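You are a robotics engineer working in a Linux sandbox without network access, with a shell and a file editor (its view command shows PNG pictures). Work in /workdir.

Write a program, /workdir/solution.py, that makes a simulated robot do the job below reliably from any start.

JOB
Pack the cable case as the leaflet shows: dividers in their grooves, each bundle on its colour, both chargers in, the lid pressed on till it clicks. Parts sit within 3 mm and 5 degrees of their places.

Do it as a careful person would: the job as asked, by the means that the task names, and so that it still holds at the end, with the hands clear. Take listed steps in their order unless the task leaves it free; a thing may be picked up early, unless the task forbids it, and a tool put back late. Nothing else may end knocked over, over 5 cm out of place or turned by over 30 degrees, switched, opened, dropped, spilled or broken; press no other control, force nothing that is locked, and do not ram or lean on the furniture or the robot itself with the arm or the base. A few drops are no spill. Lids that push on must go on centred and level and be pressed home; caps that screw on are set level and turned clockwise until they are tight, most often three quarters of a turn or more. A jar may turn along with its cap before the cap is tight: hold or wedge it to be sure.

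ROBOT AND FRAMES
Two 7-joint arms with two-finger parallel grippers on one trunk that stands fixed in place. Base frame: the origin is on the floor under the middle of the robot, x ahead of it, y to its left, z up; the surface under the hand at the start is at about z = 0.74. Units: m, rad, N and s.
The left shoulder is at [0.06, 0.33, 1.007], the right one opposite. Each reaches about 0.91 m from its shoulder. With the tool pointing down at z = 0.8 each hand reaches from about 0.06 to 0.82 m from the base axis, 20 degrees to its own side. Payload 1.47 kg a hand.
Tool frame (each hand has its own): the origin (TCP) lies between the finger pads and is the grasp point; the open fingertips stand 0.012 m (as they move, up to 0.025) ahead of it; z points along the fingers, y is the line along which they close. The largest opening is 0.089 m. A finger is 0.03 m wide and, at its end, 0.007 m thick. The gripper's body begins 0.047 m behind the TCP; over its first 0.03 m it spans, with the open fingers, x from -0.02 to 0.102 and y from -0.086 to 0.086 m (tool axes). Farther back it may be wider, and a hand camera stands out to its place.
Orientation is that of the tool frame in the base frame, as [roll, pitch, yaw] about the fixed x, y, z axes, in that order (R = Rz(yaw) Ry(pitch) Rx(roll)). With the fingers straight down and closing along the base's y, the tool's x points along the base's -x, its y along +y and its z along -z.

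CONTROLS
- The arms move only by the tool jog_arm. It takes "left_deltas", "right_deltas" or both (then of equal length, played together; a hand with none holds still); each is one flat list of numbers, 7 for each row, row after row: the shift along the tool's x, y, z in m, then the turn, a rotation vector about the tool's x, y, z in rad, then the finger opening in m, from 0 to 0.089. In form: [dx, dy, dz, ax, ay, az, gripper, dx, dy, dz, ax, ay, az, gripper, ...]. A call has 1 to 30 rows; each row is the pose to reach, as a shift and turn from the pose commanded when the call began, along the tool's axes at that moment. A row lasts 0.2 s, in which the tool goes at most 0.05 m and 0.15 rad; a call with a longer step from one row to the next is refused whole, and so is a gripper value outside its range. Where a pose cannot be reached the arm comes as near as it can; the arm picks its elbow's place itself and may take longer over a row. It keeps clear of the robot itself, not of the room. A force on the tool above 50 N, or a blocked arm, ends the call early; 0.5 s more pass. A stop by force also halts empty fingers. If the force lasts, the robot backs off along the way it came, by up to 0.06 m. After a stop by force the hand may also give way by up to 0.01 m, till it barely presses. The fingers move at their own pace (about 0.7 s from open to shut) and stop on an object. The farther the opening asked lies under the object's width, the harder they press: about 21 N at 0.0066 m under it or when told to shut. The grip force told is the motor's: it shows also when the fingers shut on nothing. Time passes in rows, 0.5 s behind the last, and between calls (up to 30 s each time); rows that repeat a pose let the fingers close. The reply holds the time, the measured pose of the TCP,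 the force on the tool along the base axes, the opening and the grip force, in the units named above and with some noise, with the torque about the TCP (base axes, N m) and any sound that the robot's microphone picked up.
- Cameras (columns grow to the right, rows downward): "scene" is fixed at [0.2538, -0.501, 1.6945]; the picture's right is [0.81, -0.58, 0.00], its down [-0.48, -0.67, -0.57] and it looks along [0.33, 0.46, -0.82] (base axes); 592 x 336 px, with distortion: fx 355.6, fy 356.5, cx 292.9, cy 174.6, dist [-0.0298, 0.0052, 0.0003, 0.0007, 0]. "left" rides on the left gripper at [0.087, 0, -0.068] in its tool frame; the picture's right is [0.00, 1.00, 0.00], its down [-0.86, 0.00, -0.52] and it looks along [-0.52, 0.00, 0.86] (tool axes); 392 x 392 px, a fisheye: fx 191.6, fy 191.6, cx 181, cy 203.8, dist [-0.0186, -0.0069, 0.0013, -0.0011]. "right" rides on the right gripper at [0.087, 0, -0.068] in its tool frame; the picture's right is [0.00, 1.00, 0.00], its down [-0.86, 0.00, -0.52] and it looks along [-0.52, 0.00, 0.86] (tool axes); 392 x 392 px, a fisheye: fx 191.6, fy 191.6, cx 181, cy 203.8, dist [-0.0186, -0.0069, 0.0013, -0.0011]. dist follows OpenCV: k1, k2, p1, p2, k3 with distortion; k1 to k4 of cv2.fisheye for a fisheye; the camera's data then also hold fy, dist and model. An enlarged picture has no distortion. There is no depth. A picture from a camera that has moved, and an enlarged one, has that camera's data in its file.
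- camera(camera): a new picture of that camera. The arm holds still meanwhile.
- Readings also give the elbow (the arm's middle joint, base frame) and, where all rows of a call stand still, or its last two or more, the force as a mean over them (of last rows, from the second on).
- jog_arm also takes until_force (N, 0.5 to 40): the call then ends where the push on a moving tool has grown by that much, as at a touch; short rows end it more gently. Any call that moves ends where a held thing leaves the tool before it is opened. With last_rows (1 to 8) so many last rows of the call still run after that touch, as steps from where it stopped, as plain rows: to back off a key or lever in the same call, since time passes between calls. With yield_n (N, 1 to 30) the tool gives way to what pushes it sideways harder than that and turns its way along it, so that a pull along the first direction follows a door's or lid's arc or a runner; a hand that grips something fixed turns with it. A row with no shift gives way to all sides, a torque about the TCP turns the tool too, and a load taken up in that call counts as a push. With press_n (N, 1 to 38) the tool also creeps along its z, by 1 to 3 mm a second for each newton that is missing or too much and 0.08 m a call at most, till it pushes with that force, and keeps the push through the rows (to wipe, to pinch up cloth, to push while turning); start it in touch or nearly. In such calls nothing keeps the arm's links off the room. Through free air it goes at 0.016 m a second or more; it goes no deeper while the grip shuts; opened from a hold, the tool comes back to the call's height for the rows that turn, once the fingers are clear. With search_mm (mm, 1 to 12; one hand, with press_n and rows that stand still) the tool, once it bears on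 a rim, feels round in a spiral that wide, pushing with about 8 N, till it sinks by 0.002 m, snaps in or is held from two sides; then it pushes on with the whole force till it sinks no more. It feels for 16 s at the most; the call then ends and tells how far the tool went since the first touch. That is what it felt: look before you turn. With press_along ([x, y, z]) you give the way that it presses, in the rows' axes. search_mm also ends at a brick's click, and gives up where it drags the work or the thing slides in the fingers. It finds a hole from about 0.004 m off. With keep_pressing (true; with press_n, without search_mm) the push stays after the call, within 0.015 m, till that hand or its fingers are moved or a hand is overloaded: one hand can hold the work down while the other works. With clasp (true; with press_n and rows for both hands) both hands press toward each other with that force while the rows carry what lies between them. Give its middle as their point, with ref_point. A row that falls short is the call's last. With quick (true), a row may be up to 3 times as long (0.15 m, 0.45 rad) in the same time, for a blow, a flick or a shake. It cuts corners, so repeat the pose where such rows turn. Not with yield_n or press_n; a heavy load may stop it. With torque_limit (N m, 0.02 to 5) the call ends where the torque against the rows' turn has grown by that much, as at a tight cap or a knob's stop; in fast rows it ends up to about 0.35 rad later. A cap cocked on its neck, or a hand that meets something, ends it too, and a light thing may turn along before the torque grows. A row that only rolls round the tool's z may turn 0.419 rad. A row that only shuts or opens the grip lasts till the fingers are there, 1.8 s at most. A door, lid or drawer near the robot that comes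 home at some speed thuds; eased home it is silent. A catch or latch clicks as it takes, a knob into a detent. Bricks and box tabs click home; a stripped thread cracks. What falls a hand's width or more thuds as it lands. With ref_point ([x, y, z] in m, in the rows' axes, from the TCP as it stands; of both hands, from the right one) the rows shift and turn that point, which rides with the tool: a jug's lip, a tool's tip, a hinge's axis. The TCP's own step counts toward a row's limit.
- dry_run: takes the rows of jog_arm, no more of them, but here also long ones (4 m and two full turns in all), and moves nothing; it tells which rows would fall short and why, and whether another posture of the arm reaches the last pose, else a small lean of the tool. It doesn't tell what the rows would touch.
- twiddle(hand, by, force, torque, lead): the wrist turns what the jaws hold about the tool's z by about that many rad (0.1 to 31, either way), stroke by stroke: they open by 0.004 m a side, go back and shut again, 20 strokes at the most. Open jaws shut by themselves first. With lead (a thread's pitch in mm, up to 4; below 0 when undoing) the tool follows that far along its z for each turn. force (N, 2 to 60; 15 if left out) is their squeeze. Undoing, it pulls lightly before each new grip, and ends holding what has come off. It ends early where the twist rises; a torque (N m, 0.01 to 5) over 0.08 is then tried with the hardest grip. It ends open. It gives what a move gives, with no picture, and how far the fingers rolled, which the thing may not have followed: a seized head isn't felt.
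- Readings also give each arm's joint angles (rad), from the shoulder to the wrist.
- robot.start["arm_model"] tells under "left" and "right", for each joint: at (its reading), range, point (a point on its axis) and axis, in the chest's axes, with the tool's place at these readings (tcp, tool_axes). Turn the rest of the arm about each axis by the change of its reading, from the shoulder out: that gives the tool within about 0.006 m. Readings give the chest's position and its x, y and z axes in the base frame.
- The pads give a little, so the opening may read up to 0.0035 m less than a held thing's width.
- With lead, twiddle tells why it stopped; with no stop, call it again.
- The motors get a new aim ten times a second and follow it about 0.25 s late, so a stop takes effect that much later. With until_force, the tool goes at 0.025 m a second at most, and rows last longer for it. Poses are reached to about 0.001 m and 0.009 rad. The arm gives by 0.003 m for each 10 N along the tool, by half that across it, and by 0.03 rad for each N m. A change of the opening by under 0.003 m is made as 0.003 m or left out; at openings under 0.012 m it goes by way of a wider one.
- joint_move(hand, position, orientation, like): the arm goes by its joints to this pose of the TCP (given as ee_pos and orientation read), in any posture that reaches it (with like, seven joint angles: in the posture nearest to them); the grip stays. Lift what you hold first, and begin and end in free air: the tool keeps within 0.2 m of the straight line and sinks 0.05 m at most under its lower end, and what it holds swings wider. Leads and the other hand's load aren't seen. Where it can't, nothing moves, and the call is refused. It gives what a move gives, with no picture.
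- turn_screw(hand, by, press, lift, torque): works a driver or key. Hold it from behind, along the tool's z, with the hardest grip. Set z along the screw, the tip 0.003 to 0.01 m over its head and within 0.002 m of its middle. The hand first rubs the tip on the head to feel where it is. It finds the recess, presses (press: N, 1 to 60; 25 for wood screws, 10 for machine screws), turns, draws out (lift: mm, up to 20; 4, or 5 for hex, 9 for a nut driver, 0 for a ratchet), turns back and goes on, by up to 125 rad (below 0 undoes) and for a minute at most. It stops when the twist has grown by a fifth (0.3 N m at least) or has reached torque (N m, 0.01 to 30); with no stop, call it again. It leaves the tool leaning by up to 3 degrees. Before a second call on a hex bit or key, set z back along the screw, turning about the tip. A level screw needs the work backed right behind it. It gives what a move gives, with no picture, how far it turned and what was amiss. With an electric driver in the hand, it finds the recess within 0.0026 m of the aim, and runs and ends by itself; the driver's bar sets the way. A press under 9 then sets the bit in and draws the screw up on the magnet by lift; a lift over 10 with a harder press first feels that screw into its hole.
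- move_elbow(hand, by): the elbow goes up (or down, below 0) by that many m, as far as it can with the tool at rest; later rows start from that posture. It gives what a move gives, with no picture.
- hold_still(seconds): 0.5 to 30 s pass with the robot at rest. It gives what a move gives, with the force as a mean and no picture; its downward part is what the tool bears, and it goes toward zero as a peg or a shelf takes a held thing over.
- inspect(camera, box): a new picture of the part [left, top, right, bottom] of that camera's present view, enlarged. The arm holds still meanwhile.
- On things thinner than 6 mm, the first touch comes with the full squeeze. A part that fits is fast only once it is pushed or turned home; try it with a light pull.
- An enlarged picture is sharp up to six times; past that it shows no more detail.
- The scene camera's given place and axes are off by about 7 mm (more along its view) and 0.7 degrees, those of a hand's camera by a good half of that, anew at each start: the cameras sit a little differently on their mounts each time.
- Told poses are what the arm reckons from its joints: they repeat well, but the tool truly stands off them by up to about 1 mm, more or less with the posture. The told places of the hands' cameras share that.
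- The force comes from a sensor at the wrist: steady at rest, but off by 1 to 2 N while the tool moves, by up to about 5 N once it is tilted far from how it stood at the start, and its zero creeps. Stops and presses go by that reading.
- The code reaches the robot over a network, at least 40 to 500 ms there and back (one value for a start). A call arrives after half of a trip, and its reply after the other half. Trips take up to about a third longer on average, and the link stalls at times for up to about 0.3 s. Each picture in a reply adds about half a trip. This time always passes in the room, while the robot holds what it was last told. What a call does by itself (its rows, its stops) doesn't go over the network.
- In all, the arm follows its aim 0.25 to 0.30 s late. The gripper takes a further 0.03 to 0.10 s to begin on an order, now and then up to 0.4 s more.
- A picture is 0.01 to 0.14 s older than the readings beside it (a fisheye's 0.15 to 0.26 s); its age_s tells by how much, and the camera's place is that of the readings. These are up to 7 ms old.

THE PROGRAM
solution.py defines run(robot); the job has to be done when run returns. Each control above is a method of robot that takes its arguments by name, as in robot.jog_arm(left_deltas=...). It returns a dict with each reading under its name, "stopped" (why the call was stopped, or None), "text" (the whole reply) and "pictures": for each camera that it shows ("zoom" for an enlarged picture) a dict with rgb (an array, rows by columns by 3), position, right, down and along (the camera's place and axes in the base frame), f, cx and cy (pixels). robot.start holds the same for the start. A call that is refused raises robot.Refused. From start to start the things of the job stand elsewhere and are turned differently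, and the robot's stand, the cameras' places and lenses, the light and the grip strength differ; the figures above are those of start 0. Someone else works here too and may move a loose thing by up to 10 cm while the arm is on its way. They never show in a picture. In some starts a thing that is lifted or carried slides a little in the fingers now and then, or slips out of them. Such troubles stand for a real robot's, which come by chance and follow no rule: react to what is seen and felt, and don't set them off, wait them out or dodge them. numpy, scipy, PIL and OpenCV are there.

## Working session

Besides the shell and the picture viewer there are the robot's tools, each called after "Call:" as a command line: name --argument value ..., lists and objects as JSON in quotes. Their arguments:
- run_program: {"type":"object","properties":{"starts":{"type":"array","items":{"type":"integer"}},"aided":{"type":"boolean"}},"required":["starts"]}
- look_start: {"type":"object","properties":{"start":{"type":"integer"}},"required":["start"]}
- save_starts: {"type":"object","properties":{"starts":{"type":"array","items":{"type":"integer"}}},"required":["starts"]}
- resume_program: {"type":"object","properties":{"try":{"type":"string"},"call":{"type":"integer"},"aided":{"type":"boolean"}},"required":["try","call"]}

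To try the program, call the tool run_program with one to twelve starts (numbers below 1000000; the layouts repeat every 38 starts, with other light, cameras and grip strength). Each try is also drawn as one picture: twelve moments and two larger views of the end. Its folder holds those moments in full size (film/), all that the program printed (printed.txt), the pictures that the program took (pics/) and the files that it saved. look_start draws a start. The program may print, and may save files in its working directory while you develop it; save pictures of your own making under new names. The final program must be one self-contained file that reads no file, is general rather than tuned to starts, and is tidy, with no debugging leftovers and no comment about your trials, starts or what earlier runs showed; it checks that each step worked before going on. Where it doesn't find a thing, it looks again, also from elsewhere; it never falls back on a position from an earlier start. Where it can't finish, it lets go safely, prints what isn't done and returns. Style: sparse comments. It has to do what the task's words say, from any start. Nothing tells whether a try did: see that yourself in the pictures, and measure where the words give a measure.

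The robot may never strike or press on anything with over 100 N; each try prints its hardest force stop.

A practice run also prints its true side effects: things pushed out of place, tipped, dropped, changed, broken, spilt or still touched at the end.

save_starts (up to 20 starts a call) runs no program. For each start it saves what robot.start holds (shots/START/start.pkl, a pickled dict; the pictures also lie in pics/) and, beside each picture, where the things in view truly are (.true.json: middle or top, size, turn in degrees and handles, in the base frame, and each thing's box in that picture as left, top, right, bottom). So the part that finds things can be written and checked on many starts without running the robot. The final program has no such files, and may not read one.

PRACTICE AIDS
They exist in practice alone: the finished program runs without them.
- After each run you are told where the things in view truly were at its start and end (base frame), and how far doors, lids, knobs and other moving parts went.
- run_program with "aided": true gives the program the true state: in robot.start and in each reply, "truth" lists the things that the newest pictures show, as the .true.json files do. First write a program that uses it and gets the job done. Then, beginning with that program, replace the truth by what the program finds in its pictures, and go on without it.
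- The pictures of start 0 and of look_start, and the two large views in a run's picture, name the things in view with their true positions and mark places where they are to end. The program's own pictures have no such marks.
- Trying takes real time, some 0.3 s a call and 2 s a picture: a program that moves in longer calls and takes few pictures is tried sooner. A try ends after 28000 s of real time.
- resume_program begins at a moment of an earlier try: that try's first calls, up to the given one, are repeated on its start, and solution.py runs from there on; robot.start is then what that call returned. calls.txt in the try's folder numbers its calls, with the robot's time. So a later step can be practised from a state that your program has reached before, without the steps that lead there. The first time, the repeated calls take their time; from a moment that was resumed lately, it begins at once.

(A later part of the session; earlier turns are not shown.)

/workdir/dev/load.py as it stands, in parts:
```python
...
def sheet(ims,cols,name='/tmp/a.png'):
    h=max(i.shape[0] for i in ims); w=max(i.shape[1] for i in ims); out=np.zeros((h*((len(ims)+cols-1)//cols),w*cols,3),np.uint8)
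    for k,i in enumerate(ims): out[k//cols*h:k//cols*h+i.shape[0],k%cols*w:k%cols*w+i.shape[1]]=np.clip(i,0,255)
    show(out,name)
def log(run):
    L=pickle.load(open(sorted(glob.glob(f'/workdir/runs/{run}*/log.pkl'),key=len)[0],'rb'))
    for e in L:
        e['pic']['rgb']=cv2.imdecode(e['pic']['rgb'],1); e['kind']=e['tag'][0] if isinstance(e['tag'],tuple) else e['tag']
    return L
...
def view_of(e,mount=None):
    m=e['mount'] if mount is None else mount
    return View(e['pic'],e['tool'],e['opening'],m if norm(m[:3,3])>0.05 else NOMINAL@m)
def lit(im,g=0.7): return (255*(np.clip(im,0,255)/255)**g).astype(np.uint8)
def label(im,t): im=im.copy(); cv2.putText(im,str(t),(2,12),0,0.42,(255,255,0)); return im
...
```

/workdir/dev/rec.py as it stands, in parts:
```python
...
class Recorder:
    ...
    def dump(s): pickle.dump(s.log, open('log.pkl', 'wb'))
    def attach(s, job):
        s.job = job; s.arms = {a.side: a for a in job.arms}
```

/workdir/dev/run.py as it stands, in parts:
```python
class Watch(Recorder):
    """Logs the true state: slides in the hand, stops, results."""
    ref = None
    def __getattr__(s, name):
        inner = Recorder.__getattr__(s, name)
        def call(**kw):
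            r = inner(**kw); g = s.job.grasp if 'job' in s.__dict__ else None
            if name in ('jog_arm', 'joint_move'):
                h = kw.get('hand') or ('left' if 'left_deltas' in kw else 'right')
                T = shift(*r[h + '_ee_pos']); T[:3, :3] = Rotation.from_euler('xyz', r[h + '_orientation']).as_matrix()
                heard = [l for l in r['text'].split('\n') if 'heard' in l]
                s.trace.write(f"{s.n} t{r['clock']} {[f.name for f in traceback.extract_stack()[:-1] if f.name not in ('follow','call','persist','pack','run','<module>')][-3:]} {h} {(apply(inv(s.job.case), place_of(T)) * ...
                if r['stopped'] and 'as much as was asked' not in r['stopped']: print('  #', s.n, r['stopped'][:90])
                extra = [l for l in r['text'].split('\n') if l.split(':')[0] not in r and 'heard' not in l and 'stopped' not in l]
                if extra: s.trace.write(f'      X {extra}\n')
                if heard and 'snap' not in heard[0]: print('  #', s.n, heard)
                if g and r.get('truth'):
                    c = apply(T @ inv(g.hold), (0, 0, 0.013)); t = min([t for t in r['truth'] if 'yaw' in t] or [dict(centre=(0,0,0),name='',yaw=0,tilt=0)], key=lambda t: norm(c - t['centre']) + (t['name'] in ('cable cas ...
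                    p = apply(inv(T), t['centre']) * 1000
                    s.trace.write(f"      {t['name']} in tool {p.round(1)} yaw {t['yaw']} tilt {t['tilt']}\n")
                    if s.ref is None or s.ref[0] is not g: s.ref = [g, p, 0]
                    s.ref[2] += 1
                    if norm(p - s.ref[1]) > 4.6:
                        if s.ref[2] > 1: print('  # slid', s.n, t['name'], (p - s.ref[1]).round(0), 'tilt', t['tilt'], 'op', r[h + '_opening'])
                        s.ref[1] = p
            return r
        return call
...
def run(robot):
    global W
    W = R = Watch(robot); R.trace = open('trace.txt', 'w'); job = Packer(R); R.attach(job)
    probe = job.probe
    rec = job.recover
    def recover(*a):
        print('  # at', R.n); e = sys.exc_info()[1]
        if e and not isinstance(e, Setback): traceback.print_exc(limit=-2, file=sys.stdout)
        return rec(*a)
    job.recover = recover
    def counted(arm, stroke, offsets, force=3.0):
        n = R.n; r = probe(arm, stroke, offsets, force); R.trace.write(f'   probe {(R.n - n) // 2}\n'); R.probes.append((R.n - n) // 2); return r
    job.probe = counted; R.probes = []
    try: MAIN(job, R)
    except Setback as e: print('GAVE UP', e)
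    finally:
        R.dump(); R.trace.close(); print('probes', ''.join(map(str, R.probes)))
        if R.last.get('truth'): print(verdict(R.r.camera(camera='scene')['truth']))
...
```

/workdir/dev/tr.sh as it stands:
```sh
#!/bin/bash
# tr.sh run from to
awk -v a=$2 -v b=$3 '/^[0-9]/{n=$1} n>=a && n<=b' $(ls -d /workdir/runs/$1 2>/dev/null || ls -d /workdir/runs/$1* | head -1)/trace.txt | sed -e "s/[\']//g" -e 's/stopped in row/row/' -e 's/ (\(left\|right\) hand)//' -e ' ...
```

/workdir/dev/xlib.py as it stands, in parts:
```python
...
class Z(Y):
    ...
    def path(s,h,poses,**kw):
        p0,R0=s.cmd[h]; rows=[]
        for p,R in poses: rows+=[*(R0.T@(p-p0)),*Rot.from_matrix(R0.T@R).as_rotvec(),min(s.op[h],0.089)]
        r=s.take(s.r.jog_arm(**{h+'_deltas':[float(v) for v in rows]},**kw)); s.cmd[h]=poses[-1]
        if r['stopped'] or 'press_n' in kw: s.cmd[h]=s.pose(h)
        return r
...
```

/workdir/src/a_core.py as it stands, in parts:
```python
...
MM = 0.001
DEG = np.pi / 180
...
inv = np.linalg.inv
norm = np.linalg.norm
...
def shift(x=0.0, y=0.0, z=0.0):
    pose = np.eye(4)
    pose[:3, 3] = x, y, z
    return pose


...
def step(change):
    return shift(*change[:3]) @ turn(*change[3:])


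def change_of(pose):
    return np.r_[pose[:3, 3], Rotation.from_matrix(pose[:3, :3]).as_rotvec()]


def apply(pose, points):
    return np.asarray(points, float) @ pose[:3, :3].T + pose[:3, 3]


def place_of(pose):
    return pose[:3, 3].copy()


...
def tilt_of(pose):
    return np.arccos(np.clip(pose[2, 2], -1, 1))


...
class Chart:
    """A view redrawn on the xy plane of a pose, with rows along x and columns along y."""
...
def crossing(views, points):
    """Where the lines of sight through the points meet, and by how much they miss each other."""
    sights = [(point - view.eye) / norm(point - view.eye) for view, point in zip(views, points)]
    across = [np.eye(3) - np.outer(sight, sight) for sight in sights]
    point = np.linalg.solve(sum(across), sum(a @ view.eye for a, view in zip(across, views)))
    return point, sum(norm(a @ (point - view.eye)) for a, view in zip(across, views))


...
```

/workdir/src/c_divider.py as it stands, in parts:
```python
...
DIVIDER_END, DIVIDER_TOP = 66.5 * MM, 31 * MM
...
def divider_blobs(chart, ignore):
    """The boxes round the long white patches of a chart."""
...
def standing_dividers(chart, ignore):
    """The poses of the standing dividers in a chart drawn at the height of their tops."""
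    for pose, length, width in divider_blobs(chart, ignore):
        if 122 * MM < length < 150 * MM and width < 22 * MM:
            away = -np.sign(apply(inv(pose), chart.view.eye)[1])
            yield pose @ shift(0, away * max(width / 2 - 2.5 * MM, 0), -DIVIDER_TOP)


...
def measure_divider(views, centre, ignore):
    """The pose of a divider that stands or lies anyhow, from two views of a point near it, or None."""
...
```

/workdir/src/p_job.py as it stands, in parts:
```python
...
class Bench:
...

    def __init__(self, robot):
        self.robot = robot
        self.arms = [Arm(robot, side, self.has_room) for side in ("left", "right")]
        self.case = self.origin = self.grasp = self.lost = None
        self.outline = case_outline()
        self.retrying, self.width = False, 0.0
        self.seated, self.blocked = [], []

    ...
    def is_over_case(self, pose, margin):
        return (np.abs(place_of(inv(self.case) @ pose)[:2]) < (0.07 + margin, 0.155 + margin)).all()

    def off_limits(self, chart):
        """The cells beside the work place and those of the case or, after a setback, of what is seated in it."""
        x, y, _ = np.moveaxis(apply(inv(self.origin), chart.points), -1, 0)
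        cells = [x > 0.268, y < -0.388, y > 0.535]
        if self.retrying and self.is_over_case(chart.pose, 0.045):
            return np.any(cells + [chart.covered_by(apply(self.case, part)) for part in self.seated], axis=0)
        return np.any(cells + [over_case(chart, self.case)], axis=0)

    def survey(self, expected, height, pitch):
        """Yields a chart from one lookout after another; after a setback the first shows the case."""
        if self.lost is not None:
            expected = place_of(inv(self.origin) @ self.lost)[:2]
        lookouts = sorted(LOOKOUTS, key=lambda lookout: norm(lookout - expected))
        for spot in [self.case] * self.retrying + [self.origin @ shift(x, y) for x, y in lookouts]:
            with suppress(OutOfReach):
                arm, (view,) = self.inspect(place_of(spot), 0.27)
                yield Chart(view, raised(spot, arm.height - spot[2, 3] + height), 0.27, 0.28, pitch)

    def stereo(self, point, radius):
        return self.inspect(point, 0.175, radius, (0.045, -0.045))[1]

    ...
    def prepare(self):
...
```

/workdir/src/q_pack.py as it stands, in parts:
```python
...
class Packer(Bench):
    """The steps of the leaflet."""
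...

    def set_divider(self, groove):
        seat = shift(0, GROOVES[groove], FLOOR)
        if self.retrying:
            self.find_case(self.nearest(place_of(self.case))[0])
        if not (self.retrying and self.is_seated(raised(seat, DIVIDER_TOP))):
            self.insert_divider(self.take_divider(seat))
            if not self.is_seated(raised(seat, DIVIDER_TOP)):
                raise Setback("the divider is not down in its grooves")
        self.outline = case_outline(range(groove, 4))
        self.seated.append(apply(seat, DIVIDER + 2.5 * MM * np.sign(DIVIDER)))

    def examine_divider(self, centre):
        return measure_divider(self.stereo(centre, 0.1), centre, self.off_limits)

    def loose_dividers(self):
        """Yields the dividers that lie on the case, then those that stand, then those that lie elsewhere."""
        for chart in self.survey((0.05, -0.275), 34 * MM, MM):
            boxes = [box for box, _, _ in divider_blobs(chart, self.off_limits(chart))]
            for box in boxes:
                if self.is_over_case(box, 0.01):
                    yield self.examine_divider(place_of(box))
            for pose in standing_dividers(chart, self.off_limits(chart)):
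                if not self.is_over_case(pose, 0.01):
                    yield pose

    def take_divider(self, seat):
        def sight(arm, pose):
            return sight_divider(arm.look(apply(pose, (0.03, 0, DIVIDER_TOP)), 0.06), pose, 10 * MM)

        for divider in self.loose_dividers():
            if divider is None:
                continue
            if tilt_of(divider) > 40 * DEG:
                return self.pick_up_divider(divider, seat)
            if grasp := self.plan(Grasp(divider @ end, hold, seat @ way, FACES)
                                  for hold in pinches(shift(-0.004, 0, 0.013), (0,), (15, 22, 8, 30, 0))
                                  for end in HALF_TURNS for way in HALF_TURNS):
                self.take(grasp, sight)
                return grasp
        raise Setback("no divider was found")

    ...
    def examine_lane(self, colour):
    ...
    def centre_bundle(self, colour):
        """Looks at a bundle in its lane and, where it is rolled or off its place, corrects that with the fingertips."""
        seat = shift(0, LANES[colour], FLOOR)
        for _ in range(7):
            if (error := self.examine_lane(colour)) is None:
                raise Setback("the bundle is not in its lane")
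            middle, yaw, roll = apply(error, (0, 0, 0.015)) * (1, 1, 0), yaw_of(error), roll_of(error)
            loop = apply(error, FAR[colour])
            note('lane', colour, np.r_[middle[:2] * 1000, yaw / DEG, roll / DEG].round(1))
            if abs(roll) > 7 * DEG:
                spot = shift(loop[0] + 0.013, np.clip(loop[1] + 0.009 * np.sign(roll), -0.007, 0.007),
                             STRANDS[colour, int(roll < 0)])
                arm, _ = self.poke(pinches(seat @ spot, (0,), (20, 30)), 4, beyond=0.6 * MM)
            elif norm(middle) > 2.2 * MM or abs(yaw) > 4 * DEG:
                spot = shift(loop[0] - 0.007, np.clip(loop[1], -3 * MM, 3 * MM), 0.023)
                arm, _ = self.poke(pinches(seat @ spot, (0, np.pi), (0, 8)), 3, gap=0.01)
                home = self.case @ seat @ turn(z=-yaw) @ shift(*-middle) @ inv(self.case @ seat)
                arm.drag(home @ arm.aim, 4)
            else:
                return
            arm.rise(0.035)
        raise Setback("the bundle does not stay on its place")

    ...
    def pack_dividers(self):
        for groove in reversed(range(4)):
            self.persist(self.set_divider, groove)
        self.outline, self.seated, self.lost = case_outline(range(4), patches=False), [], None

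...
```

```bash
cd /workdir && python3 - <<'E'
def sub(f,a,b,n=1):
    s=open(f).read(); assert s.count(a)>=1,(f,a); open(f,'w').write(s.replace(a,b) if n==0 else s.replace(a,b,n))
sub('src/p_job.py','''        if self.lost is not None:
            expected = place_of(inv(self.origin) @ self.lost)[:2]
''','')
s=open('src/q_pack.py').read()
i=s.index("    def __init__(self, robot):"); j=s.index("    def set_divider")
s=s[:i]+s[j:]
i=s.index("    def examine_divider"); j=s.index("    def take_divider")
s=s[:i]+'''    def examine_divider(self, centre):
        """What stands square on the case's floor is one of its walls."""
        divider = measure_divider(self.stereo(centre, 0.1), centre, self.off_limits)
        if divider is not None and self.is_over_case(divider, 0.005) and tilt_of(divider) < 15 * DEG:
            return divider if divider[2, 3] > self.case[2, 3] + 0.009 else None
        return divider

    def loose_dividers(self):
        """Yields the dividers that lie on the case, then those that stand, then those that lie elsewhere."""
        for chart in self.survey((0.05, -0.275), 34 * MM, MM):
            ignore = self.off_limits(chart)
            boxes = [box for box, _, _ in divider_blobs(chart, ignore)]
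            yield from (self.examine_divider(place_of(box)) for box in boxes if self.is_over_case(box, 0.01))
            yield from (pose for pose in standing_dividers(chart, ignore) if not self.is_over_case(pose, 0.01))
            yield from (self.examine_divider(place_of(box)) for box in boxes if not self.is_over_case(box, 0.01))

'''+s[j:]
open('src/q_pack.py','w').write(s)
sub('src/q_pack.py','''        for _ in range(7):
            if (error := self.examine_lane(colour)) is None:''','''        for leeway in np.array([1.8, 1.8, 2, 2, 2.2, 2.4, 2.6]) * MM:
            if (error := self.examine_lane(colour)) is None:''')
sub('src/q_pack.py','norm(middle) > 2.2 * MM or abs(yaw) > 4 * DEG','norm(middle) > leeway or abs(yaw) > 3.8 * DEG')
sub('dev/run.py','''        def call(**kw):
            r = inner(**kw); g = s.job.grasp if 'job' in s.__dict__ else None
''','''        def call(**kw):
            g = s.job.grasp if 'job' in s.__dict__ else None
            stack = [f.name for f in traceback.extract_stack()]
            if g and name == 'jog_arm' and 'glide' in stack and s.seen is not g:
                s.seen = g; fault = s.fault(stack)
                key = g.arm.side + '_deltas'; rows = np.reshape(kw[key], (-1, 7))
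                if fault == 'drop':
                    k = s.rng.integers(0, len(rows) - 1); rows = rows[:k + 3].copy(); rows[k:, 6] = min(g.arm.opening + 0.02, 0.08)
                    inner(**{key: rows.ravel().tolist()}); inner(**{key: [0] * 6 + [rows[-1, 6]]})
                    r = {**inner(**{key: [0.0] * 7}), 'stopped': 'the held thing left the tool'}
                    t = s.r.camera(camera='scene')['truth']
                    print('  ## drop', s.n, 'at', (place_of(inv(s.job.case) @ g.carried) * 1000).round(0)); s.trace.write(f'{s.n} INJECTED DROP\\n')
                    return r
                if fault == 'slide':
                    d = step(np.array([s.rng.uniform(-3, 3) * MM, 0, -s.rng.uniform(1, 5) * MM, 0, s.rng.uniform(-8, 8) * DEG, 0]))
                    g.hold = g.hold @ inv(d); print('  ## slide', s.n, change_of(d)[[0, 2, 4]] / (MM, MM, DEG))
            r = inner(**kw)
''')
sub('dev/run.py','''    ref = None
''','''    ref = seen = None
    def fault(s, stack): return None
''')
sub('dev/run.py',"job = Packer(R); R.attach(job)","job = Packer(R); R.attach(job); R.rng = np.random.default_rng()")
sub('dev/run.py','''                    t = s.r.camera(camera='scene')['truth']
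''','')
sub('dev/run.py',"if s.ref[2] > 1: print('  # slid'","if s.ref[2] > 1 and 'turn_over' not in stack and 'release' not in stack and not r['stopped']: print('  # slid'")
E
cat > dev/x5.py <<'E'
def MAIN(job, R):
    plan = ['drop', None, 'drop', None, 'drop', None, 'slide', 'slide']
    def fault(stack):
        if 'insert_divider' in stack and plan: return plan.pop(0)
    R.fault = fault
    job.prepare(); job.pack_dividers()
E
./build.sh dev/rec.py dev/run.py dev/x5.py
```

```text
1911 solution.py
```

Call:
run_program --starts '[35,16,30,1]' --aided true

```text
start 35: the program ran to its end; ended at 1056 s after 758 calls; force stops 0; side effects: none; picture: runs/038_start35/film.png
truly, at the start (base frame, m): case divider middle [0.51, -0.09, 0.766], turned -90.0 degrees; case divider middle [0.546, -0.09, 0.766], turned -90.0 degrees; case divider middle [0.582, -0.09, 0.766], turned -90.0 degrees; case divider middle [0.618, -0.09, 0.766], turned -90.0 degrees; cable bundle middle [0.716, 0.471, 0.761], turned 3.0 degrees; cable bundle middle [0.654, 0.564, 0.758], turned -38.0 degrees; cable bundle middle [0.519, 0.575, 0.757], turned -149.0 degrees; cable bundle middle [0.563, 0.389, 0.761], turned -6.0 degrees; cable bundle middle [0.716, 0.402, 0.761], turned 0.0 degrees; travel charger middle [0.758, -0.063, 0.759], turned 37.0 degrees; travel charger middle [0.684, -0.145, 0.759], turned 134.0 degrees; case lid middle [0.718, 0.19, 0.762], turned -90.0 degrees; cable case middle [0.545, 0.19, 0.766], turned -90.0 degrees; orange t-shirt middle [0.537, -0.335, 0.767], its own corners (two of the hem, then the upper outer ends) [[0.528, -0.374, 0.746], [0.546, -0.388, 0.745], [0.628, -0.342, 0.746], [0.458, -0.431, 0.745]], the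 middle of its top edge [0.489, -0.331, 0.745], 25% lying open; laundry basket middle [0.55, -0.342, 0.76], turned -90.0 degrees; green work board middle [0.628, 0.19, 0.75], turned -90.0 degrees
truly, at the end (base frame, m): case divider middle [0.529, -0.053, 0.761], turned -89.0 degrees; case divider middle [0.547, -0.09, 0.767], turned -90.0 degrees; case divider middle [0.587, -0.05, 0.761], turned -74.0 degrees; case divider middle [0.546, 0.293, 0.767], turned 0.0 degrees; cable bundle middle [0.716, 0.471, 0.761], turned 3.0 degrees; cable bundle middle [0.654, 0.564, 0.758], turned -38.0 degrees; cable bundle middle [0.519, 0.575, 0.757], turned -149.0 degrees; cable bundle middle [0.563, 0.389, 0.761], turned -6.0 degrees; cable bundle middle [0.716, 0.402, 0.761], turned 0.0 degrees; travel charger middle [0.758, -0.063, 0.759], turned 37.0 degrees; travel charger middle [0.684, -0.145, 0.759], turned 134.0 degrees; case lid middle [0.718, 0.19, 0.762], turned -90.0 degrees; orange t-shirt middle [0.537, -0.335, 0.767], its own corners (two of the hem, then the upper outer ends) [[0.528, -0.374, 0.746], [0.546, -0.388, 0.745], [0.628, -0.342, 0.746], [0.458, -0.431, 0.745]], the middle of its top edge [0.489, -0.331, 0.745], 25% lying open; laundry basket middle [0.55, -0.342, 0.76], turned -90.0 degrees; cable case middle [0.546, 0.19, 0.766], turned -90.0 degrees; blue flannel middle [0.757, -0.29, 0.762], its own corners [[0.772, -0.32, 0.743], [0.748, -0.405, 0.752], [0.817, -0.352, 0.743], [0.736, -0.197, 0.745]], 26% lying open
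  ## drop 64 at [ -34. -280.   55.]
set_divider: the left arm the held thing left the tool
  # at 65
set_divider: the grip read 0.0000 m
  # at 107
  # 144 stopped in row 1 (right hand): the held thing left the tool; the commanded pose is now the
set_divider: the grip read 0.0000 m
  # at 146
  ## drop 225 at [  36. -280.   54.]
set_divider: the left arm the held thing left the tool
  # at 226
set_divider: the grip read 0.0000 m
  # at 272
set_divider: the grip read 0.0000 m
  # at 316
set_divider: it is no longer where it was
  # at 352
set_divider: it is no longer where it was
  # at 433
set_divider: no divider was found
  # at 509
set_divider: it is no longer where it was
  # at 556
set_divider: no divider was found
  # at 643
set_divider: it is no longer where it was
  # at 690
  # 753 stopped in row 1 (right hand): the held thing left the tool; the commanded pose is now the
set_divider: the grip read 0.0000 m
  # at 755
GAVE UP the grip read 0.0000 m
probes 1
1:

start 16: the program ran to its end; ended at 1117 s after 764 calls; force stops 0; side effects: none; picture: runs/038_start16/film.png
truly, at the start (base frame, m): case divider middle [0.56, -0.19, 0.766], turned -90.0 degrees; case divider middle [0.596, -0.19, 0.766], turned -90.0 degrees; case divider middle [0.632, -0.19, 0.766], turned -90.0 degrees; case divider middle [0.668, -0.19, 0.766], turned -90.0 degrees; cable bundle middle [0.766, 0.371, 0.761], turned 3.0 degrees; cable bundle middle [0.771, 0.481, 0.757], turned -118.0 degrees; cable bundle middle [0.638, 0.424, 0.761], turned 116.0 degrees; cable bundle middle [0.636, 0.294, 0.761], turned 171.0 degrees; cable bundle middle [0.766, 0.302, 0.761], turned 0.0 degrees; travel charger middle [0.826, -0.224, 0.759], turned 169.0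 degrees; travel charger middle [0.511, -0.241, 0.759], turned 168.0 degrees; case lid middle [0.768, 0.09, 0.762], turned -90.0 degrees; cable case middle [0.595, 0.09, 0.766], turned -90.0 degrees; green work board middle [0.678, 0.09, 0.75], turned -90.0 degrees; orange t-shirt middle [0.587, -0.435, 0.767], its own corners (two of the hem, then the upper outer ends) [[0.578, -0.474, 0.746], [0.596, -0.488, 0.745], [0.678, -0.442, 0.746], [0.508, -0.531, 0.745]], the middle of its top edge [0.538, -0.431, 0.745], 25% lying open; laundry basket middle [0.6, -0.442, 0.76], turned -90.0 degrees
truly, at the end (base frame, m): case divider middle [0.602, 0.056, 0.767], turned 179.0 degrees; case divider middle [0.603, 0.149, 0.767], turned 179.0 degrees; case divider middle [0.603, 0.195, 0.767], turned 180.0 degrees; case divider middle [0.602, 0.102, 0.767], turned 179.0 degrees; cable bundle middle [0.766, 0.371, 0.761], turned 3.0 degrees; cable bundle middle [0.771, 0.481, 0.757], turned -118.0 degrees; cable bundle middle [0.638, 0.424, 0.761], turned 116.0 degrees; cable bundle middle [0.636, 0.294, 0.761], turned 171.0 degrees; cable bundle middle [0.766, 0.302, 0.761], turned 0.0 degrees; travel charger middle [0.826, -0.224, 0.759], turned 169.0 degrees; travel charger middle [0.511, -0.241, 0.759], turned 168.0 degrees; case lid middle [0.768, 0.09, 0.762], turned -90.0 degrees; cable case middle [0.602, 0.091, 0.766], turned -91.0 degrees; green work board middle [0.678, 0.09, 0.75], turned -90.0 degrees; orange t-shirt middle [0.587, -0.435, 0.767], its own corners (two of the hem, then the upper outer ends) [[0.578, -0.474, 0.746], [0.596, -0.488, 0.745], [0.678, -0.442, 0.746], [0.508, -0.531, 0.745]], the middle of its top edge [0.538, -0.431, 0.745], 25%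 lying open; laundry basket middle [0.6, -0.442, 0.76], turned -90.0 degrees
  ## drop 64 at [ -35. -280.   55.]
set_divider: the left arm the held thing left the tool
  # at 65
set_divider: the fingers met something
  # at 107
set_divider: it is no longer where it was
  # at 153
  ## drop 222 at [  72. -281.   55.]
set_divider: the right arm the held thing left the tool
  # at 223
set_divider: the grip read 0.0000 m
  # at 277
set_divider: the fingers met something
  # at 319
set_divider: it is no longer where it was
  # at 389
  ## drop 436 at [-150. -127.  142.]
set_divider: the right arm the held thing left the tool
  # at 437
set_divider: the grip read 0.0091 m
  # at 471
  ## slide 596 [-0.65 -2.63 -4.29]
set_divider: it did not go in
  # at 619
set_divider: it is no longer where it was
  # at 668
set_divider: it is no longer where it was
  # at 694
  ## slide 741 [-1.77 -3.6   5.73]
probes 1111
4: div(1,0,0,0,t180)!!

start 30: the program ran to its end; ended at 901 s after 569 calls; force stops 0; side effects: none; picture: runs/038_start30/film.png
truly, at the start (base frame, m): case divider middle [0.561, -0.34, 0.766], turned -90.0 degrees; case divider middle [0.597, -0.34, 0.766], turned -90.0 degrees; case divider middle [0.633, -0.34, 0.766], turned -90.0 degrees; case divider middle [0.669, -0.34, 0.766], turned -90.0 degrees; cable bundle middle [0.765, 0.221, 0.761], turned 3.0 degrees; cable bundle middle [0.755, 0.29, 0.761], turned -2.0 degrees; cable bundle middle [0.626, 0.305, 0.759], turned -46.0 degrees; cable bundle middle [0.61, 0.175, 0.761], turned -5.0 degrees; cable bundle middle [0.765, 0.152, 0.761], turned 0.0 degrees; travel charger middle [0.77, -0.281, 0.759], turned 148.0 degrees; travel charger middle [0.763, -0.365, 0.759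], turned 63.0 degrees; case lid middle [0.768, -0.06, 0.762], turned -90.0 degrees; orange t-shirt middle [0.587, -0.585, 0.767], its own corners (two of the hem, then the upper outer ends) [[0.578, -0.624, 0.746], [0.596, -0.638, 0.745], [0.678, -0.592, 0.746], [0.508, -0.681, 0.745]], the middle of its top edge [0.539, -0.581, 0.745], 25% lying open; laundry basket middle [0.6, -0.592, 0.76], turned -90.0 degrees; cable case middle [0.595, -0.06, 0.766], turned -90.0 degrees; green work board middle [0.678, -0.06, 0.75], turned -90.0 degrees
truly, at the end (base frame, m): case divider middle [0.603, -0.073, 0.753], turned -83.0 degrees; case divider middle [0.599, 0.035, 0.767], turned 179.0 degrees; case divider middle [0.604, -0.066, 0.757], turned -129.0 degrees; case divider middle [0.598, -0.011, 0.771], turned 179.0 degrees; cable bundle middle [0.766, 0.221, 0.761], turned 3.0 degrees; cable bundle middle [0.755, 0.29, 0.761], turned -2.0 degrees; cable bundle middle [0.626, 0.306, 0.759], turned -46.0 degrees; cable bundle middle [0.611, 0.175, 0.761], turned -5.0 degrees; cable bundle middle [0.766, 0.152, 0.761], turned 0.0 degrees; travel charger middle [0.77, -0.281, 0.759], turned 148.0 degrees; travel charger middle [0.763, -0.365, 0.759], turned 63.0 degrees; case lid middle [0.768, -0.06, 0.762], turned -90.0 degrees; cable case middle [0.597, -0.068, 0.766], turned -91.0 degrees; green work board middle [0.678, -0.06, 0.75], turned -90.0 degrees; cable case leaflet middle [0.964, 0.185, 0.873], turned -90.0 degrees; orange t-shirt middle [0.587, -0.585, 0.767], its own corners (two of the hem, then the upper outer ends) [[0.578, -0.624, 0.746], [0.596, -0.638, 0.745], [0.678, -0.592, 0.746], [0.508, -0.681, 0.745]], the middle of its top edge [0.539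, -0.581, 0.745], 25% lying open
  # 58 stopped in row 7 (right hand): the held thing left the tool; the commanded pose is now the
set_divider: the right arm stopped in row 7 (right hand): the held thing left the tool; the commanded pose is now the measured one
  # at 59
  ## drop 93 at [ -35. -282.   55.]
set_divider: the right arm the held thing left the tool
  # at 94
  # 159 stopped in row 7 (right hand): the held thing left the tool; the commanded pose is now the
set_divider: the right arm stopped in row 7 (right hand): the held thing left the tool; the commanded pose is now the measured one
  # at 160
  ## drop 200 at [  38. -280.   54.]
set_divider: the right arm the held thing left the tool
  # at 201
set_divider: the divider is not down in its grooves
  # at 258
set_divider: the grip read 0.0000 m
  # at 296
set_divider: the grip read 0.0000 m
  # at 334
set_divider: the grip read 0.0000 m
  # at 370
set_divider: no divider was found
  # at 452
set_divider: the grip read 0.0000 m
  # at 492
set_divider: the grip read 0.0000 m
  # at 528
set_divider: it is no longer where it was
  # at 566
GAVE UP it is no longer where it was
probes 11
4: div(6,-16,-14,-82,t90)!! div(7,-9,-10,52,t88)!! div(0,0,4,0,t2)!!

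start 1: the program ran to its end; ended at 1167 s after 677 calls; force stops 0; side effects: none; picture: runs/038_start1/film.png
truly, at the start (base frame, m): case divider middle [0.51, -0.24, 0.766], turned -90.0 degrees; case divider middle [0.546, -0.24, 0.766], turned -90.0 degrees; case divider middle [0.582, -0.24, 0.766], turned -90.0 degrees; case divider middle [0.618, -0.24, 0.766], turned -90.0 degrees; cable bundle middle [0.716, 0.321, 0.761], turned 3.0 degrees; cable bundle middle [0.731, 0.42, 0.758], turned 74.0 degrees; cable bundle middle [0.556, 0.384, 0.761], turned 23.0 degrees; cable bundle middle [0.532, 0.23, 0.761], turned 178.0 degrees; cable bundle middle [0.716, 0.252, 0.761], turned 0.0 degrees; travel charger middle [0.723, -0.17, 0.759], turned 80.0 degrees; travel charger middle [0.736, -0.299, 0.759], turned -65.0 degrees; case lid middle [0.718, 0.04, 0.762], turned -90.0 degrees; cable case middle [0.545, 0.04, 0.766], turned -90.0 degrees; green work board middle [0.628, 0.04, 0.75], turned -90.0 degrees; orange t-shirt middle [0.537, -0.485, 0.767], its own corners (two of the hem, then the upper outer ends) [[0.528, -0.524, 0.746], [0.546, -0.538, 0.745], [0.628, -0.492, 0.746], [0.458, -0.581, 0.745]], the middle of its top edge [0.488, -0.481, 0.745], 25% lying open; laundry basket middle [0.55, -0.492, 0.76], turned -90.0 degrees
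truly, at the end (base frame, m): case divider middle [0.549, 0.083, 0.767], turned -180.0 degrees; case divider middle [0.549, 0.129, 0.767], turned -180.0 degrees; case divider middle [0.55, 0.037, 0.767], turned -180.0 degrees; case divider middle [0.55, -0.009, 0.767], turned -180.0 degrees; cable bundle middle [0.716, 0.321, 0.761], turned 3.0 degrees; cable bundle middle [0.731, 0.42, 0.758], turned 74.0 degrees; cable bundle middle [0.556, 0.384, 0.761], turned 23.0 degrees; cable bundle middle [0.532, 0.23, 0.761], turned 178.0 degrees; cable bundle middle [0.716, 0.252, 0.761], turned 0.0 degrees; travel charger middle [0.723, -0.17, 0.759], turned 80.0 degrees; travel charger middle [0.736, -0.299, 0.759], turned -65.0 degrees; case lid middle [0.718, 0.04, 0.762], turned -90.0 degrees; cable case middle [0.549, 0.026, 0.766], turned -90.0 degrees; green work board middle [0.628, 0.04, 0.75], turned -90.0 degrees; orange t-shirt middle [0.537, -0.485, 0.767], its own corners (two of the hem, then the upper outer ends) [[0.528, -0.524, 0.746], [0.546, -0.538, 0.745], [0.628, -0.492, 0.746], [0.458, -0.581, 0.745]], the middle of its top edge [0.488, -0.481, 0.745], 25% lying open; laundry basket middle [0.55, -0.492, 0.76], turned -90.0 degrees
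  ## drop 62 at [ -35. -281.   56.]
set_divider: the right arm the held thing left the tool
  # at 63
  ## drop 130 at [  72. -280.   56.]
set_divider: the right arm the held thing left the tool
  # at 131
set_divider: the grip read 0.0000 m
  # at 163
set_divider: the fingers met something
  # at 193
set_divider: the fingers met something
  # at 223
  ## drop 317 at [  35. -283.   56.]
set_divider: the right arm the held thing left the tool
  # at 318
set_divider: the fingers met something
  # at 350
set_divider: the fingers met something
  # at 380
set_divider: the grip read 0.0000 m
  # at 484
set_divider: it is no longer where it was
  # at 512
set_divider: the grip read 0.0000 m
  # at 542
  ## slide 600 [ 1.   -4.66 -6.92]
set_divider: the divider did not find its second groove
  # at 615
  ## slide 660 [-1.69 -1.92  4.39]
probes 11111
4: div(0,0,0,0,t180)!! div(1,0,0,0,t180)!!
```

```bash
cd /workdir && cat > /tmp/t47.py <<'E'
exec(open('/workdir/dev/load.py').read())
run,lo,hi=sys.argv[1],int(sys.argv[2]),int(sys.argv[3]); keys=sys.argv[4].split(',')
ims=[]
for e in log(run):
    if lo<=e['n']<=hi and any(k in e['stack'] for k in keys):
        im=lit(e['pic']['rgb']); im=cv2.resize(im,(300,int(300*im.shape[0]/im.shape[1])),interpolation=cv2.INTER_AREA)[:320]; ims.append(label(im,f"{e['n']} {[k for k in keys if k in e['stack']][-1]}"))
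        if len(sys.argv)>5: print(e['n'],[((apply(inv(e['case']),t['centre'])*1000).round().astype(int).tolist(),int(t['yaw']),t['tilt']) for t in e['truth'] if sys.argv[5] in t['name']])
sheet(ims[:15],5)
E
python3 /tmp/t47.py 038_start35 65 320 examine_divider,sight divider
```

```text
82 [([-39, -236, 13], -99, 90), ([0, -280, 18], -90, 0), ([36, -280, 18], -90, 0), ([72, -280, 18], -90, 0)]
85 [([-39, -236, 13], -99, 90), ([0, -280, 18], -90, 0), ([36, -280, 18], -90, 0), ([72, -280, 18], -90, 0)]
90 [([-39, -236, 12], -99, 90), ([0, -280, 17], -90, 0), ([36, -280, 17], -90, 0), ([72, -280, 17], -90, 0)]
93 [([-39, -236, 12], -99, 90), ([0, -280, 17], -90, 0), ([36, -280, 17], -90, 0), ([72, -280, 17], -90, 0)]
103 [([-39, -236, 12], -99, 90), ([0, -280, 17], -90, 0), ([36, -280, 17], -90, 0), ([72, -280, 17], -90, 0)]
128 [([-27, -240, 12], -101, 90), ([0, -280, 17], -90, 0), ([36, -280, 17], -90, 0), ([72, -280, 17], -90, 0)]
131 [([-27, -240, 12], -101, 90), ([0, -280, 17], -90, 0), ([36, -280, 17], -90, 0), ([72, -280, 17], -90, 0)]
141 [([-27, -240, 12], -101, 90), ([0, -280, 17], -90, 0), ([36, -280, 17], -90, 0), ([72, -280, 17], -90, 0)]
165 [([-26, -240, 13], -107, 90), ([-1, -280, 18], -90, 0), ([35, -280, 18], -90, 0), ([71, -280, 18], -90, 0)]
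168 [([-26, -240, 13], -107, 90), ([-1, -280, 18], -90, 0), ([35, -280, 18], -90, 0), ([71, -280, 18], -90, 0)]
173 [([-26, -240, 12], -107, 90), ([-1, -280, 17], -90, 0), ([35, -280, 17], -90, 0), ([71, -280, 17], -90, 0)]
176 [([-26, -240, 12], -107, 90), ([-1, -280, 17], -90, 0), ([35, -280, 17], -90, 0), ([71, -280, 17], -90, 0)]
184 [([-26, -240, 13], -107, 90), ([-1, -280, 18], -90, 0), ([35, -280, 18], -90, 0), ([71, -280, 18], -90, 0)]
217 [([-26, -240, 13], -107, 90), ([0, -280, 18], -90, 0), ([36, -280, 18], -90, 0), ([1, 103, 19], 0, 0)]
245 [([-26, -241, 12], -106, 90), ([0, -280, 17], -90, 0), ([41, -240, 12], -77, 90), ([-1, 103, 18], 0, 0)]
248 [([-26, -241, 12], -106, 90), ([0, -280, 17], -90, 0), ([41, -240, 12], -77, 90), ([-1, 103, 18], 0, 0)]
253 [([-26, -241, 12], -106, 90), ([0, -280, 17], -90, 0), ([41, -240, 12], -77, 90), ([-1, 103, 18], 0, 0)]
256 [([-26, -241, 12], -106, 90), ([0, -280, 17], -90, 0), ([41, -240, 12], -77, 90), ([-1, 103, 18], 0, 0)]
266 [([-26, -241, 12], -106, 90), ([0, -280, 17], -90, 0), ([41, -240, 12], -77, 90), ([-1, 103, 18], 0, 0)]
268 [([-26, -241, 12], -106, 90), ([0, -280, 17], -90, 0), ([41, -240, 12], -77, 90), ([-1, 103, 18], 0, 0)]
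293 [([-26, -241, 12], -106, 90), ([0, -280, 17], -90, 0), ([41, -240, 12], -74, 90), ([0, 103, 18], 0, 0)]
296 [([-26, -241, 12], -106, 90), ([0, -280, 17], -90, 0), ([41, -240, 12], -74, 90), ([0, 103, 18], 0, 0)]
301 [([-26, -241, 12], -106, 90), ([0, -280, 17], -90, 0), ([41, -240, 12], -74, 90), ([0, 103, 18], 0, 0)]
304 [([-26, -241, 12], -106, 90), ([0, -280, 17], -90, 0), ([41, -240, 12], -74, 90), ([0, 103, 18], 0, 0)]
312 [([-26, -241, 13], -106, 90), ([0, -280, 18], -90, 0), ([41, -240, 13], -74, 90), ([0, 103, 19], 0, 0)]
```

View /tmp/a.png

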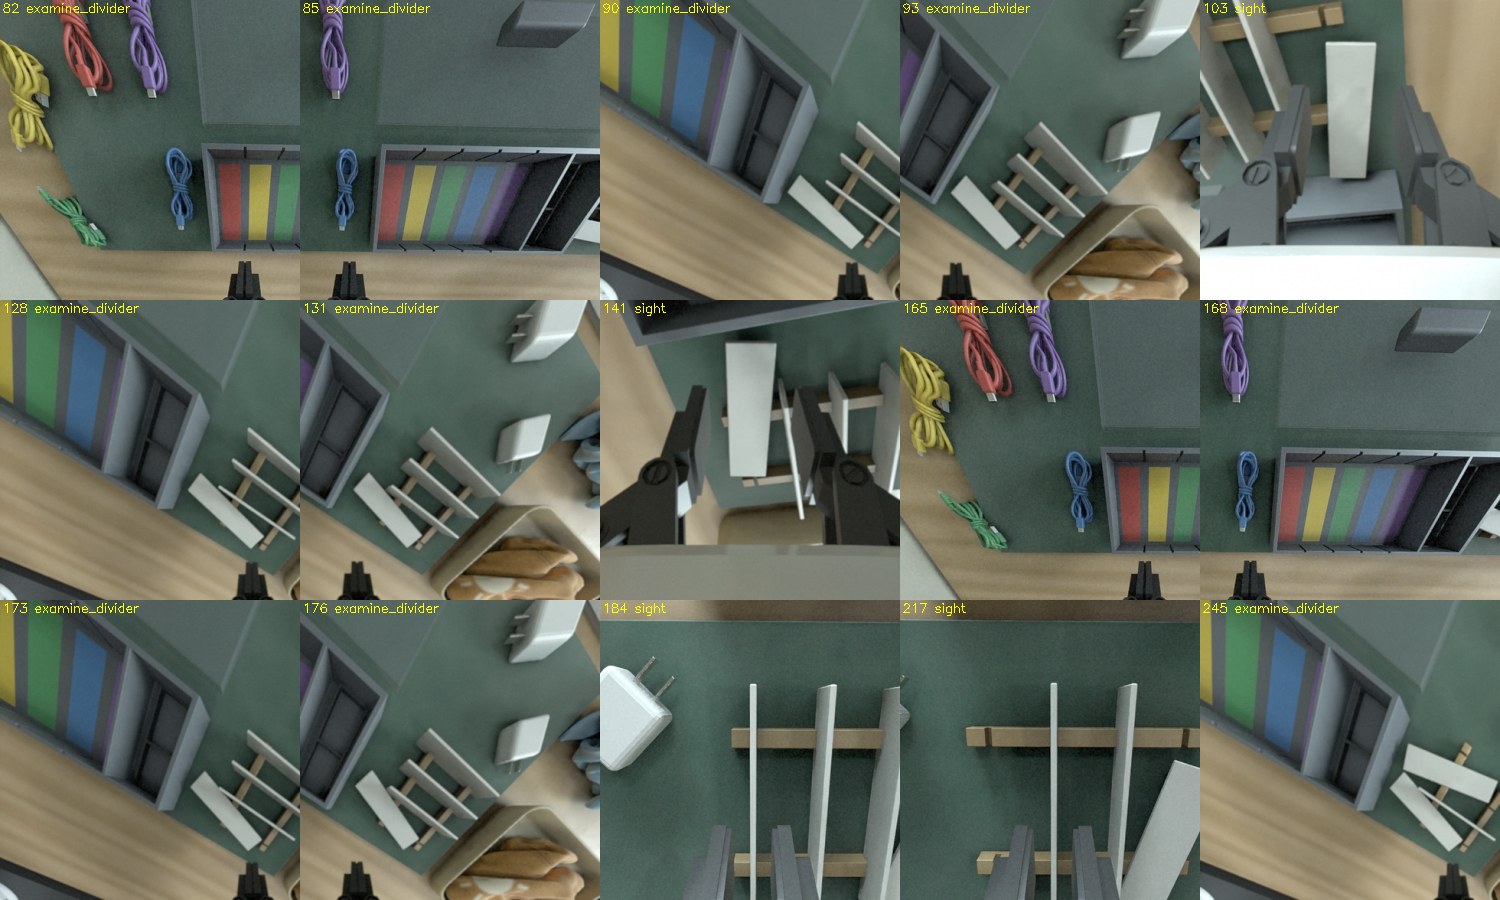

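```bash
cd /workdir && cat > /tmp/t48.py <<'E'
exec(open('/workdir/dev/load.py').read())
out=[]
for run in sorted(os.listdir('runs')):
    if run[:3]<'031' or not os.path.exists(f'runs/{run}/log.pkl'): continue
    E=[e for e in log(run) if 'examine_divider' in e['stack'] and e['truth']]; seen=set()
    for a,b in zip(E[::2],E[1::2]):
        V=[view_of(a),view_of(b)]
        c=crossing(V,[v.eye+v.camera[:3,:3]@(0,-0.33,0.94) for v in V])[0] if False else np.mean([v.eye+0.175*v.camera[:3,:3]@(0,-0.33,0.94) for v in V],0)
        T=[t for t in a['truth']+b['truth'] if t['name']=='case divider']
        if not T: continue
        t=min(T,key=lambda t:norm(c-t['centre']))
        key=(tuple((c/0.01).round()),t['tilt']//5,t['yaw']//5)
        if key in seen: continue
        seen.add(key)
        out.append(dict(run=run,n=a['n'],c=c,t=t,V=V,case=a['case'],all=T))
pickle.dump(out,open('/tmp/divs.pkl','wb')); print(len(out))
E
python3 /tmp/t48.py; cat > /tmp/t49.py <<'E'
exec(open('/workdir/dev/load.py').read())
D=pickle.load(open('/tmp/divs.pkl','rb'))
none=lambda ch:np.zeros(ch.x.shape,bool)
for i,d in enumerate(D):
    t=d['t']; p=measure_divider(d['V'],d['c'],none); loc=(apply(inv(d['case']),t['centre'])*1000).round().astype(int)
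    off=norm((d['c']-t['centre'])[:2])*1000
    if p is None: r='None'
    else:
        m=apply(p,(0,0,DIVIDER_TOP/2)); t=min(d['all'],key=lambda t:norm(m-t['centre']))
        r=f"{((m-t['centre'])*1000).round().astype(int)} tilt {tilt_of(p)/DEG:.0f} pitch {np.degrees(np.arcsin(p[2,0])):.0f}"
    print(i,d['run'][1:3]+d['run'][9:].rjust(3,'_'),d['n'],loc,t['tilt'],f'off{off:.0f}',r)
E
python3 /tmp/t49.py
```

```text
68
0 31_11 104 [ -1 103  19] 0 off29 [ 1 39 27] tilt 50 pitch -0
1 31_35 78 [   0 -280   18] 0 off424 None
2 31_35 132 [  0 103  19] 0 off46 [ 1 37 22] tilt 69 pitch -1
3 31_35 166 [  0 103  19] 0 off89 [-68 -88  19] tilt 4 pitch -0
4 37_12 112 [ -1 103  19] 0 off137 None
5 37_12 118 [ -1 103  19] 0 off98 None
6 37_12 179 [  11 -235   14] 88 off5 [-1  1  1] tilt 90 pitch -10
7 37_12 208 [-152   -1   -7] 90 off1 [-1  1  1] tilt 90 pitch 0
8 37_12 240 [  0 102  19] 0 off49 [ 1 38 24] tilt 61 pitch -0
9 37_12 257 [-260 -178   -6] 90 off28 [-1  0  1] tilt 90 pitch 0
10 37_12 321 [ -1 102  19] 0 off50 [-1 37 24] tilt 64 pitch -0
11 37_12 359 [ 0 11 19] 0 off45 [0 0 0] tilt 1 pitch 0
12 37_12 365 [ -1 103  19] 0 off49 [ 0 38 23] tilt 62 pitch -0
13 37_12 434 [ -1 103  19] 0 off50 None
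14 37_12 469 [ 0 11 19] 0 off44 [0 0 1] tilt 1 pitch 1
15 37_12 566 [ -1 103  19] 0 off27 [ 3 37 17] tilt 90 pitch -0
16 37_23 154 [  0 102  19] 0 off32 [-4 39  9] tilt 54 pitch -0
17 37_23 202 [ -1 103  19] 0 off49 [ 0 38 24] tilt 61 pitch -0
18 37_23 208 [ -3 -35  35] 14 off3 [0 0 1] tilt 14 pitch 14
19 38__1 82 [ 3  5 19] 0 off0 [0 0 4] tilt 0 pitch 0
20 38__1 150 [  1 103  19] 0 off32 [ 0 36 20] tilt 76 pitch -0
21 38__1 180 [-1 18  5] 90 off2 [-1  0  1] tilt 90 pitch -0
22 38__1 263 [-153   -2   -7] 90 off1 [-1  0  0] tilt 90 pitch 0
23 38__1 337 [  7 -22   5] 90 off3 [-1 -1  0] tilt 90 pitch 0
24 38__1 367 [  7 -22   5] 90 off3 [-1 -1  0] tilt 90 pitch 0
25 38__1 466 [ 107 -262    2] 90 off8 [-1 -1  1] tilt 90 pitch 0
26 38__1 503 [  0 103  19] 0 off51 [-1 38 24] tilt 60 pitch 0
27 38__1 529 [  0 103  19] 0 off31 [ 1 36 20] tilt 75 pitch -0
28 38__1 559 [  0 103  19] 0 off33 [-2 36 19] tilt 77 pitch 0
29 38__1 649 [-154   13    7] 0 off45 [-1 -1  0] tilt 1 pitch 0
30 38_16 82 [ -41 -245   13] 90 off318 None
31 38_16 90 [ -41 -245   13] 90 off23 [-6 -2  2] tilt 43 pitch -4
32 38_16 126 [ -41 -244   13] 90 off388 None
33 38_16 132 [ -41 -244   13] 90 off320 None
34 38_16 242 [ 7 -7 22] 95 off2 [-1 -1  2] tilt 90 pitch 14
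35 38_16 265 [-150   -4   -7] 90 off1 [-1  0  0] tilt 90 pitch 0
36 38_16 294 [-118   56   -7] 90 off53 None
37 38_16 376 [ -40 -246   13] 90 off7 [-1 -1  8] tilt 90 pitch -1
38 38_16 456 [-26   9  25] 0 off5 [-1  1 -1] tilt 3 pitch 0
39 38_16 490 [-9  3 22] 99 off5 [-1  0  2] tilt 90 pitch -14
40 38_16 643 [  0 103  19] 0 off45 [ 1 37 22] tilt 66 pitch -0
41 38_16 649 [ 0 57 19] 0 off69 [-4  0  3] tilt 1 pitch 0
42 38_16 685 [  0 103  19] 0 off43 [ 1 37 23] tilt 66 pitch -0
43 38_16 722 [ 0 11 19] 0 off363 None
44 38_16 730 [-155   -8    7] 180 off27 [-4  0  1] tilt 13 pitch 0
45 38_30 76 [  73 -280   17] 0 off319 None
46 38_30 111 [ 6 -7  4] 90 off6 None
47 38_30 117 [ 6 -7  4] 90 off177 None
48 38_30 220 [  0 103  19] 0 off30 [ 0 41 19] tilt 51 pitch -0
49 38_30 228 [6 0 7] 90 off178 None
50 38_30 277 [  0 103  19] 0 off30 [ 1 39 27] tilt 49 pitch -0
51 38_30 355 [  0 103  19] 0 off30 [ 0 39 27] tilt 49 pitch -0
52 38_30 395 [ 0 56 23] 2 off2 None
53 38_30 403 [7 0 8] 88 off168 None
54 38_30 426 [  0 103  19] 0 off257 None
55 38_30 555 [ 0 56 22] 2 off3 None
56 38_35 82 [ -39 -236   13] 90 off382 None
57 38_35 90 [ -39 -236   12] 90 off17 [ 0 -2  3] tilt 90 pitch -0
58 38_35 128 [ -27 -240   12] 90 off17 [ 0 -1  3] tilt 90 pitch -0
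59 38_35 165 [ -26 -240   13] 90 off384 None
60 38_35 173 [ -26 -240   12] 90 off17 None
61 38_35 253 [  41 -240   12] 90 off5 [ 0 -2  8] tilt 90 pitch 0
62 38_35 301 [  41 -240   12] 90 off4 [ 0 -2 11] tilt 90 pitch 1
63 38_35 391 [   0 -280   17] 0 off0 None
64 38_35 404 [ -26 -241   12] 0 off19 [  17  -25 -149] tilt 48 pitch 47
65 38_35 427 [ -1 103  19] 0 off90 None
66 38_35 526 [  0 103  19] 0 off45 [ 1 37 23] tilt 65 pitch -0
67 38_35 573 [ -1 103  19] 0 off46 [ 1 37 23] tilt 68 pitch -1
```

```bash
cd /workdir && dev/tr.sh 038_start1 180 226 | cut -c1-190 | grep  "take\."; cat > /tmp/t50.py <<'E'
exec(open('/workdir/dev/load.py').read())
D=pickle.load(open('/tmp/divs.pkl','rb'))
ims=[]
for i in map(int,sys.argv[1:]):
    d=D[i]
    for v in d['V']: ch=Chart(v,shift(*d['c']),0.11,0.11,0.8*MM); ims.append(label(lit(ch.rgb*ch.seen[...,None]),i))
sheet(ims,6)
E
python3 /tmp/t50.py 46 21 61 37 31 52 34 63 26
```

```text
191 t328.6 take.feel left [-39.9 -12. 59.5] F[0.7, 0.0, 0.8] el0.24,0.0 op0.0417 g0.0 row 6: TOUCH 
221 t375.2 take.feel left [38.5 46. 59.9] F[0.1, -0.2, 0.8] el0.25,0.0 op0.042 g0.4 row 6: TOUCH 
```

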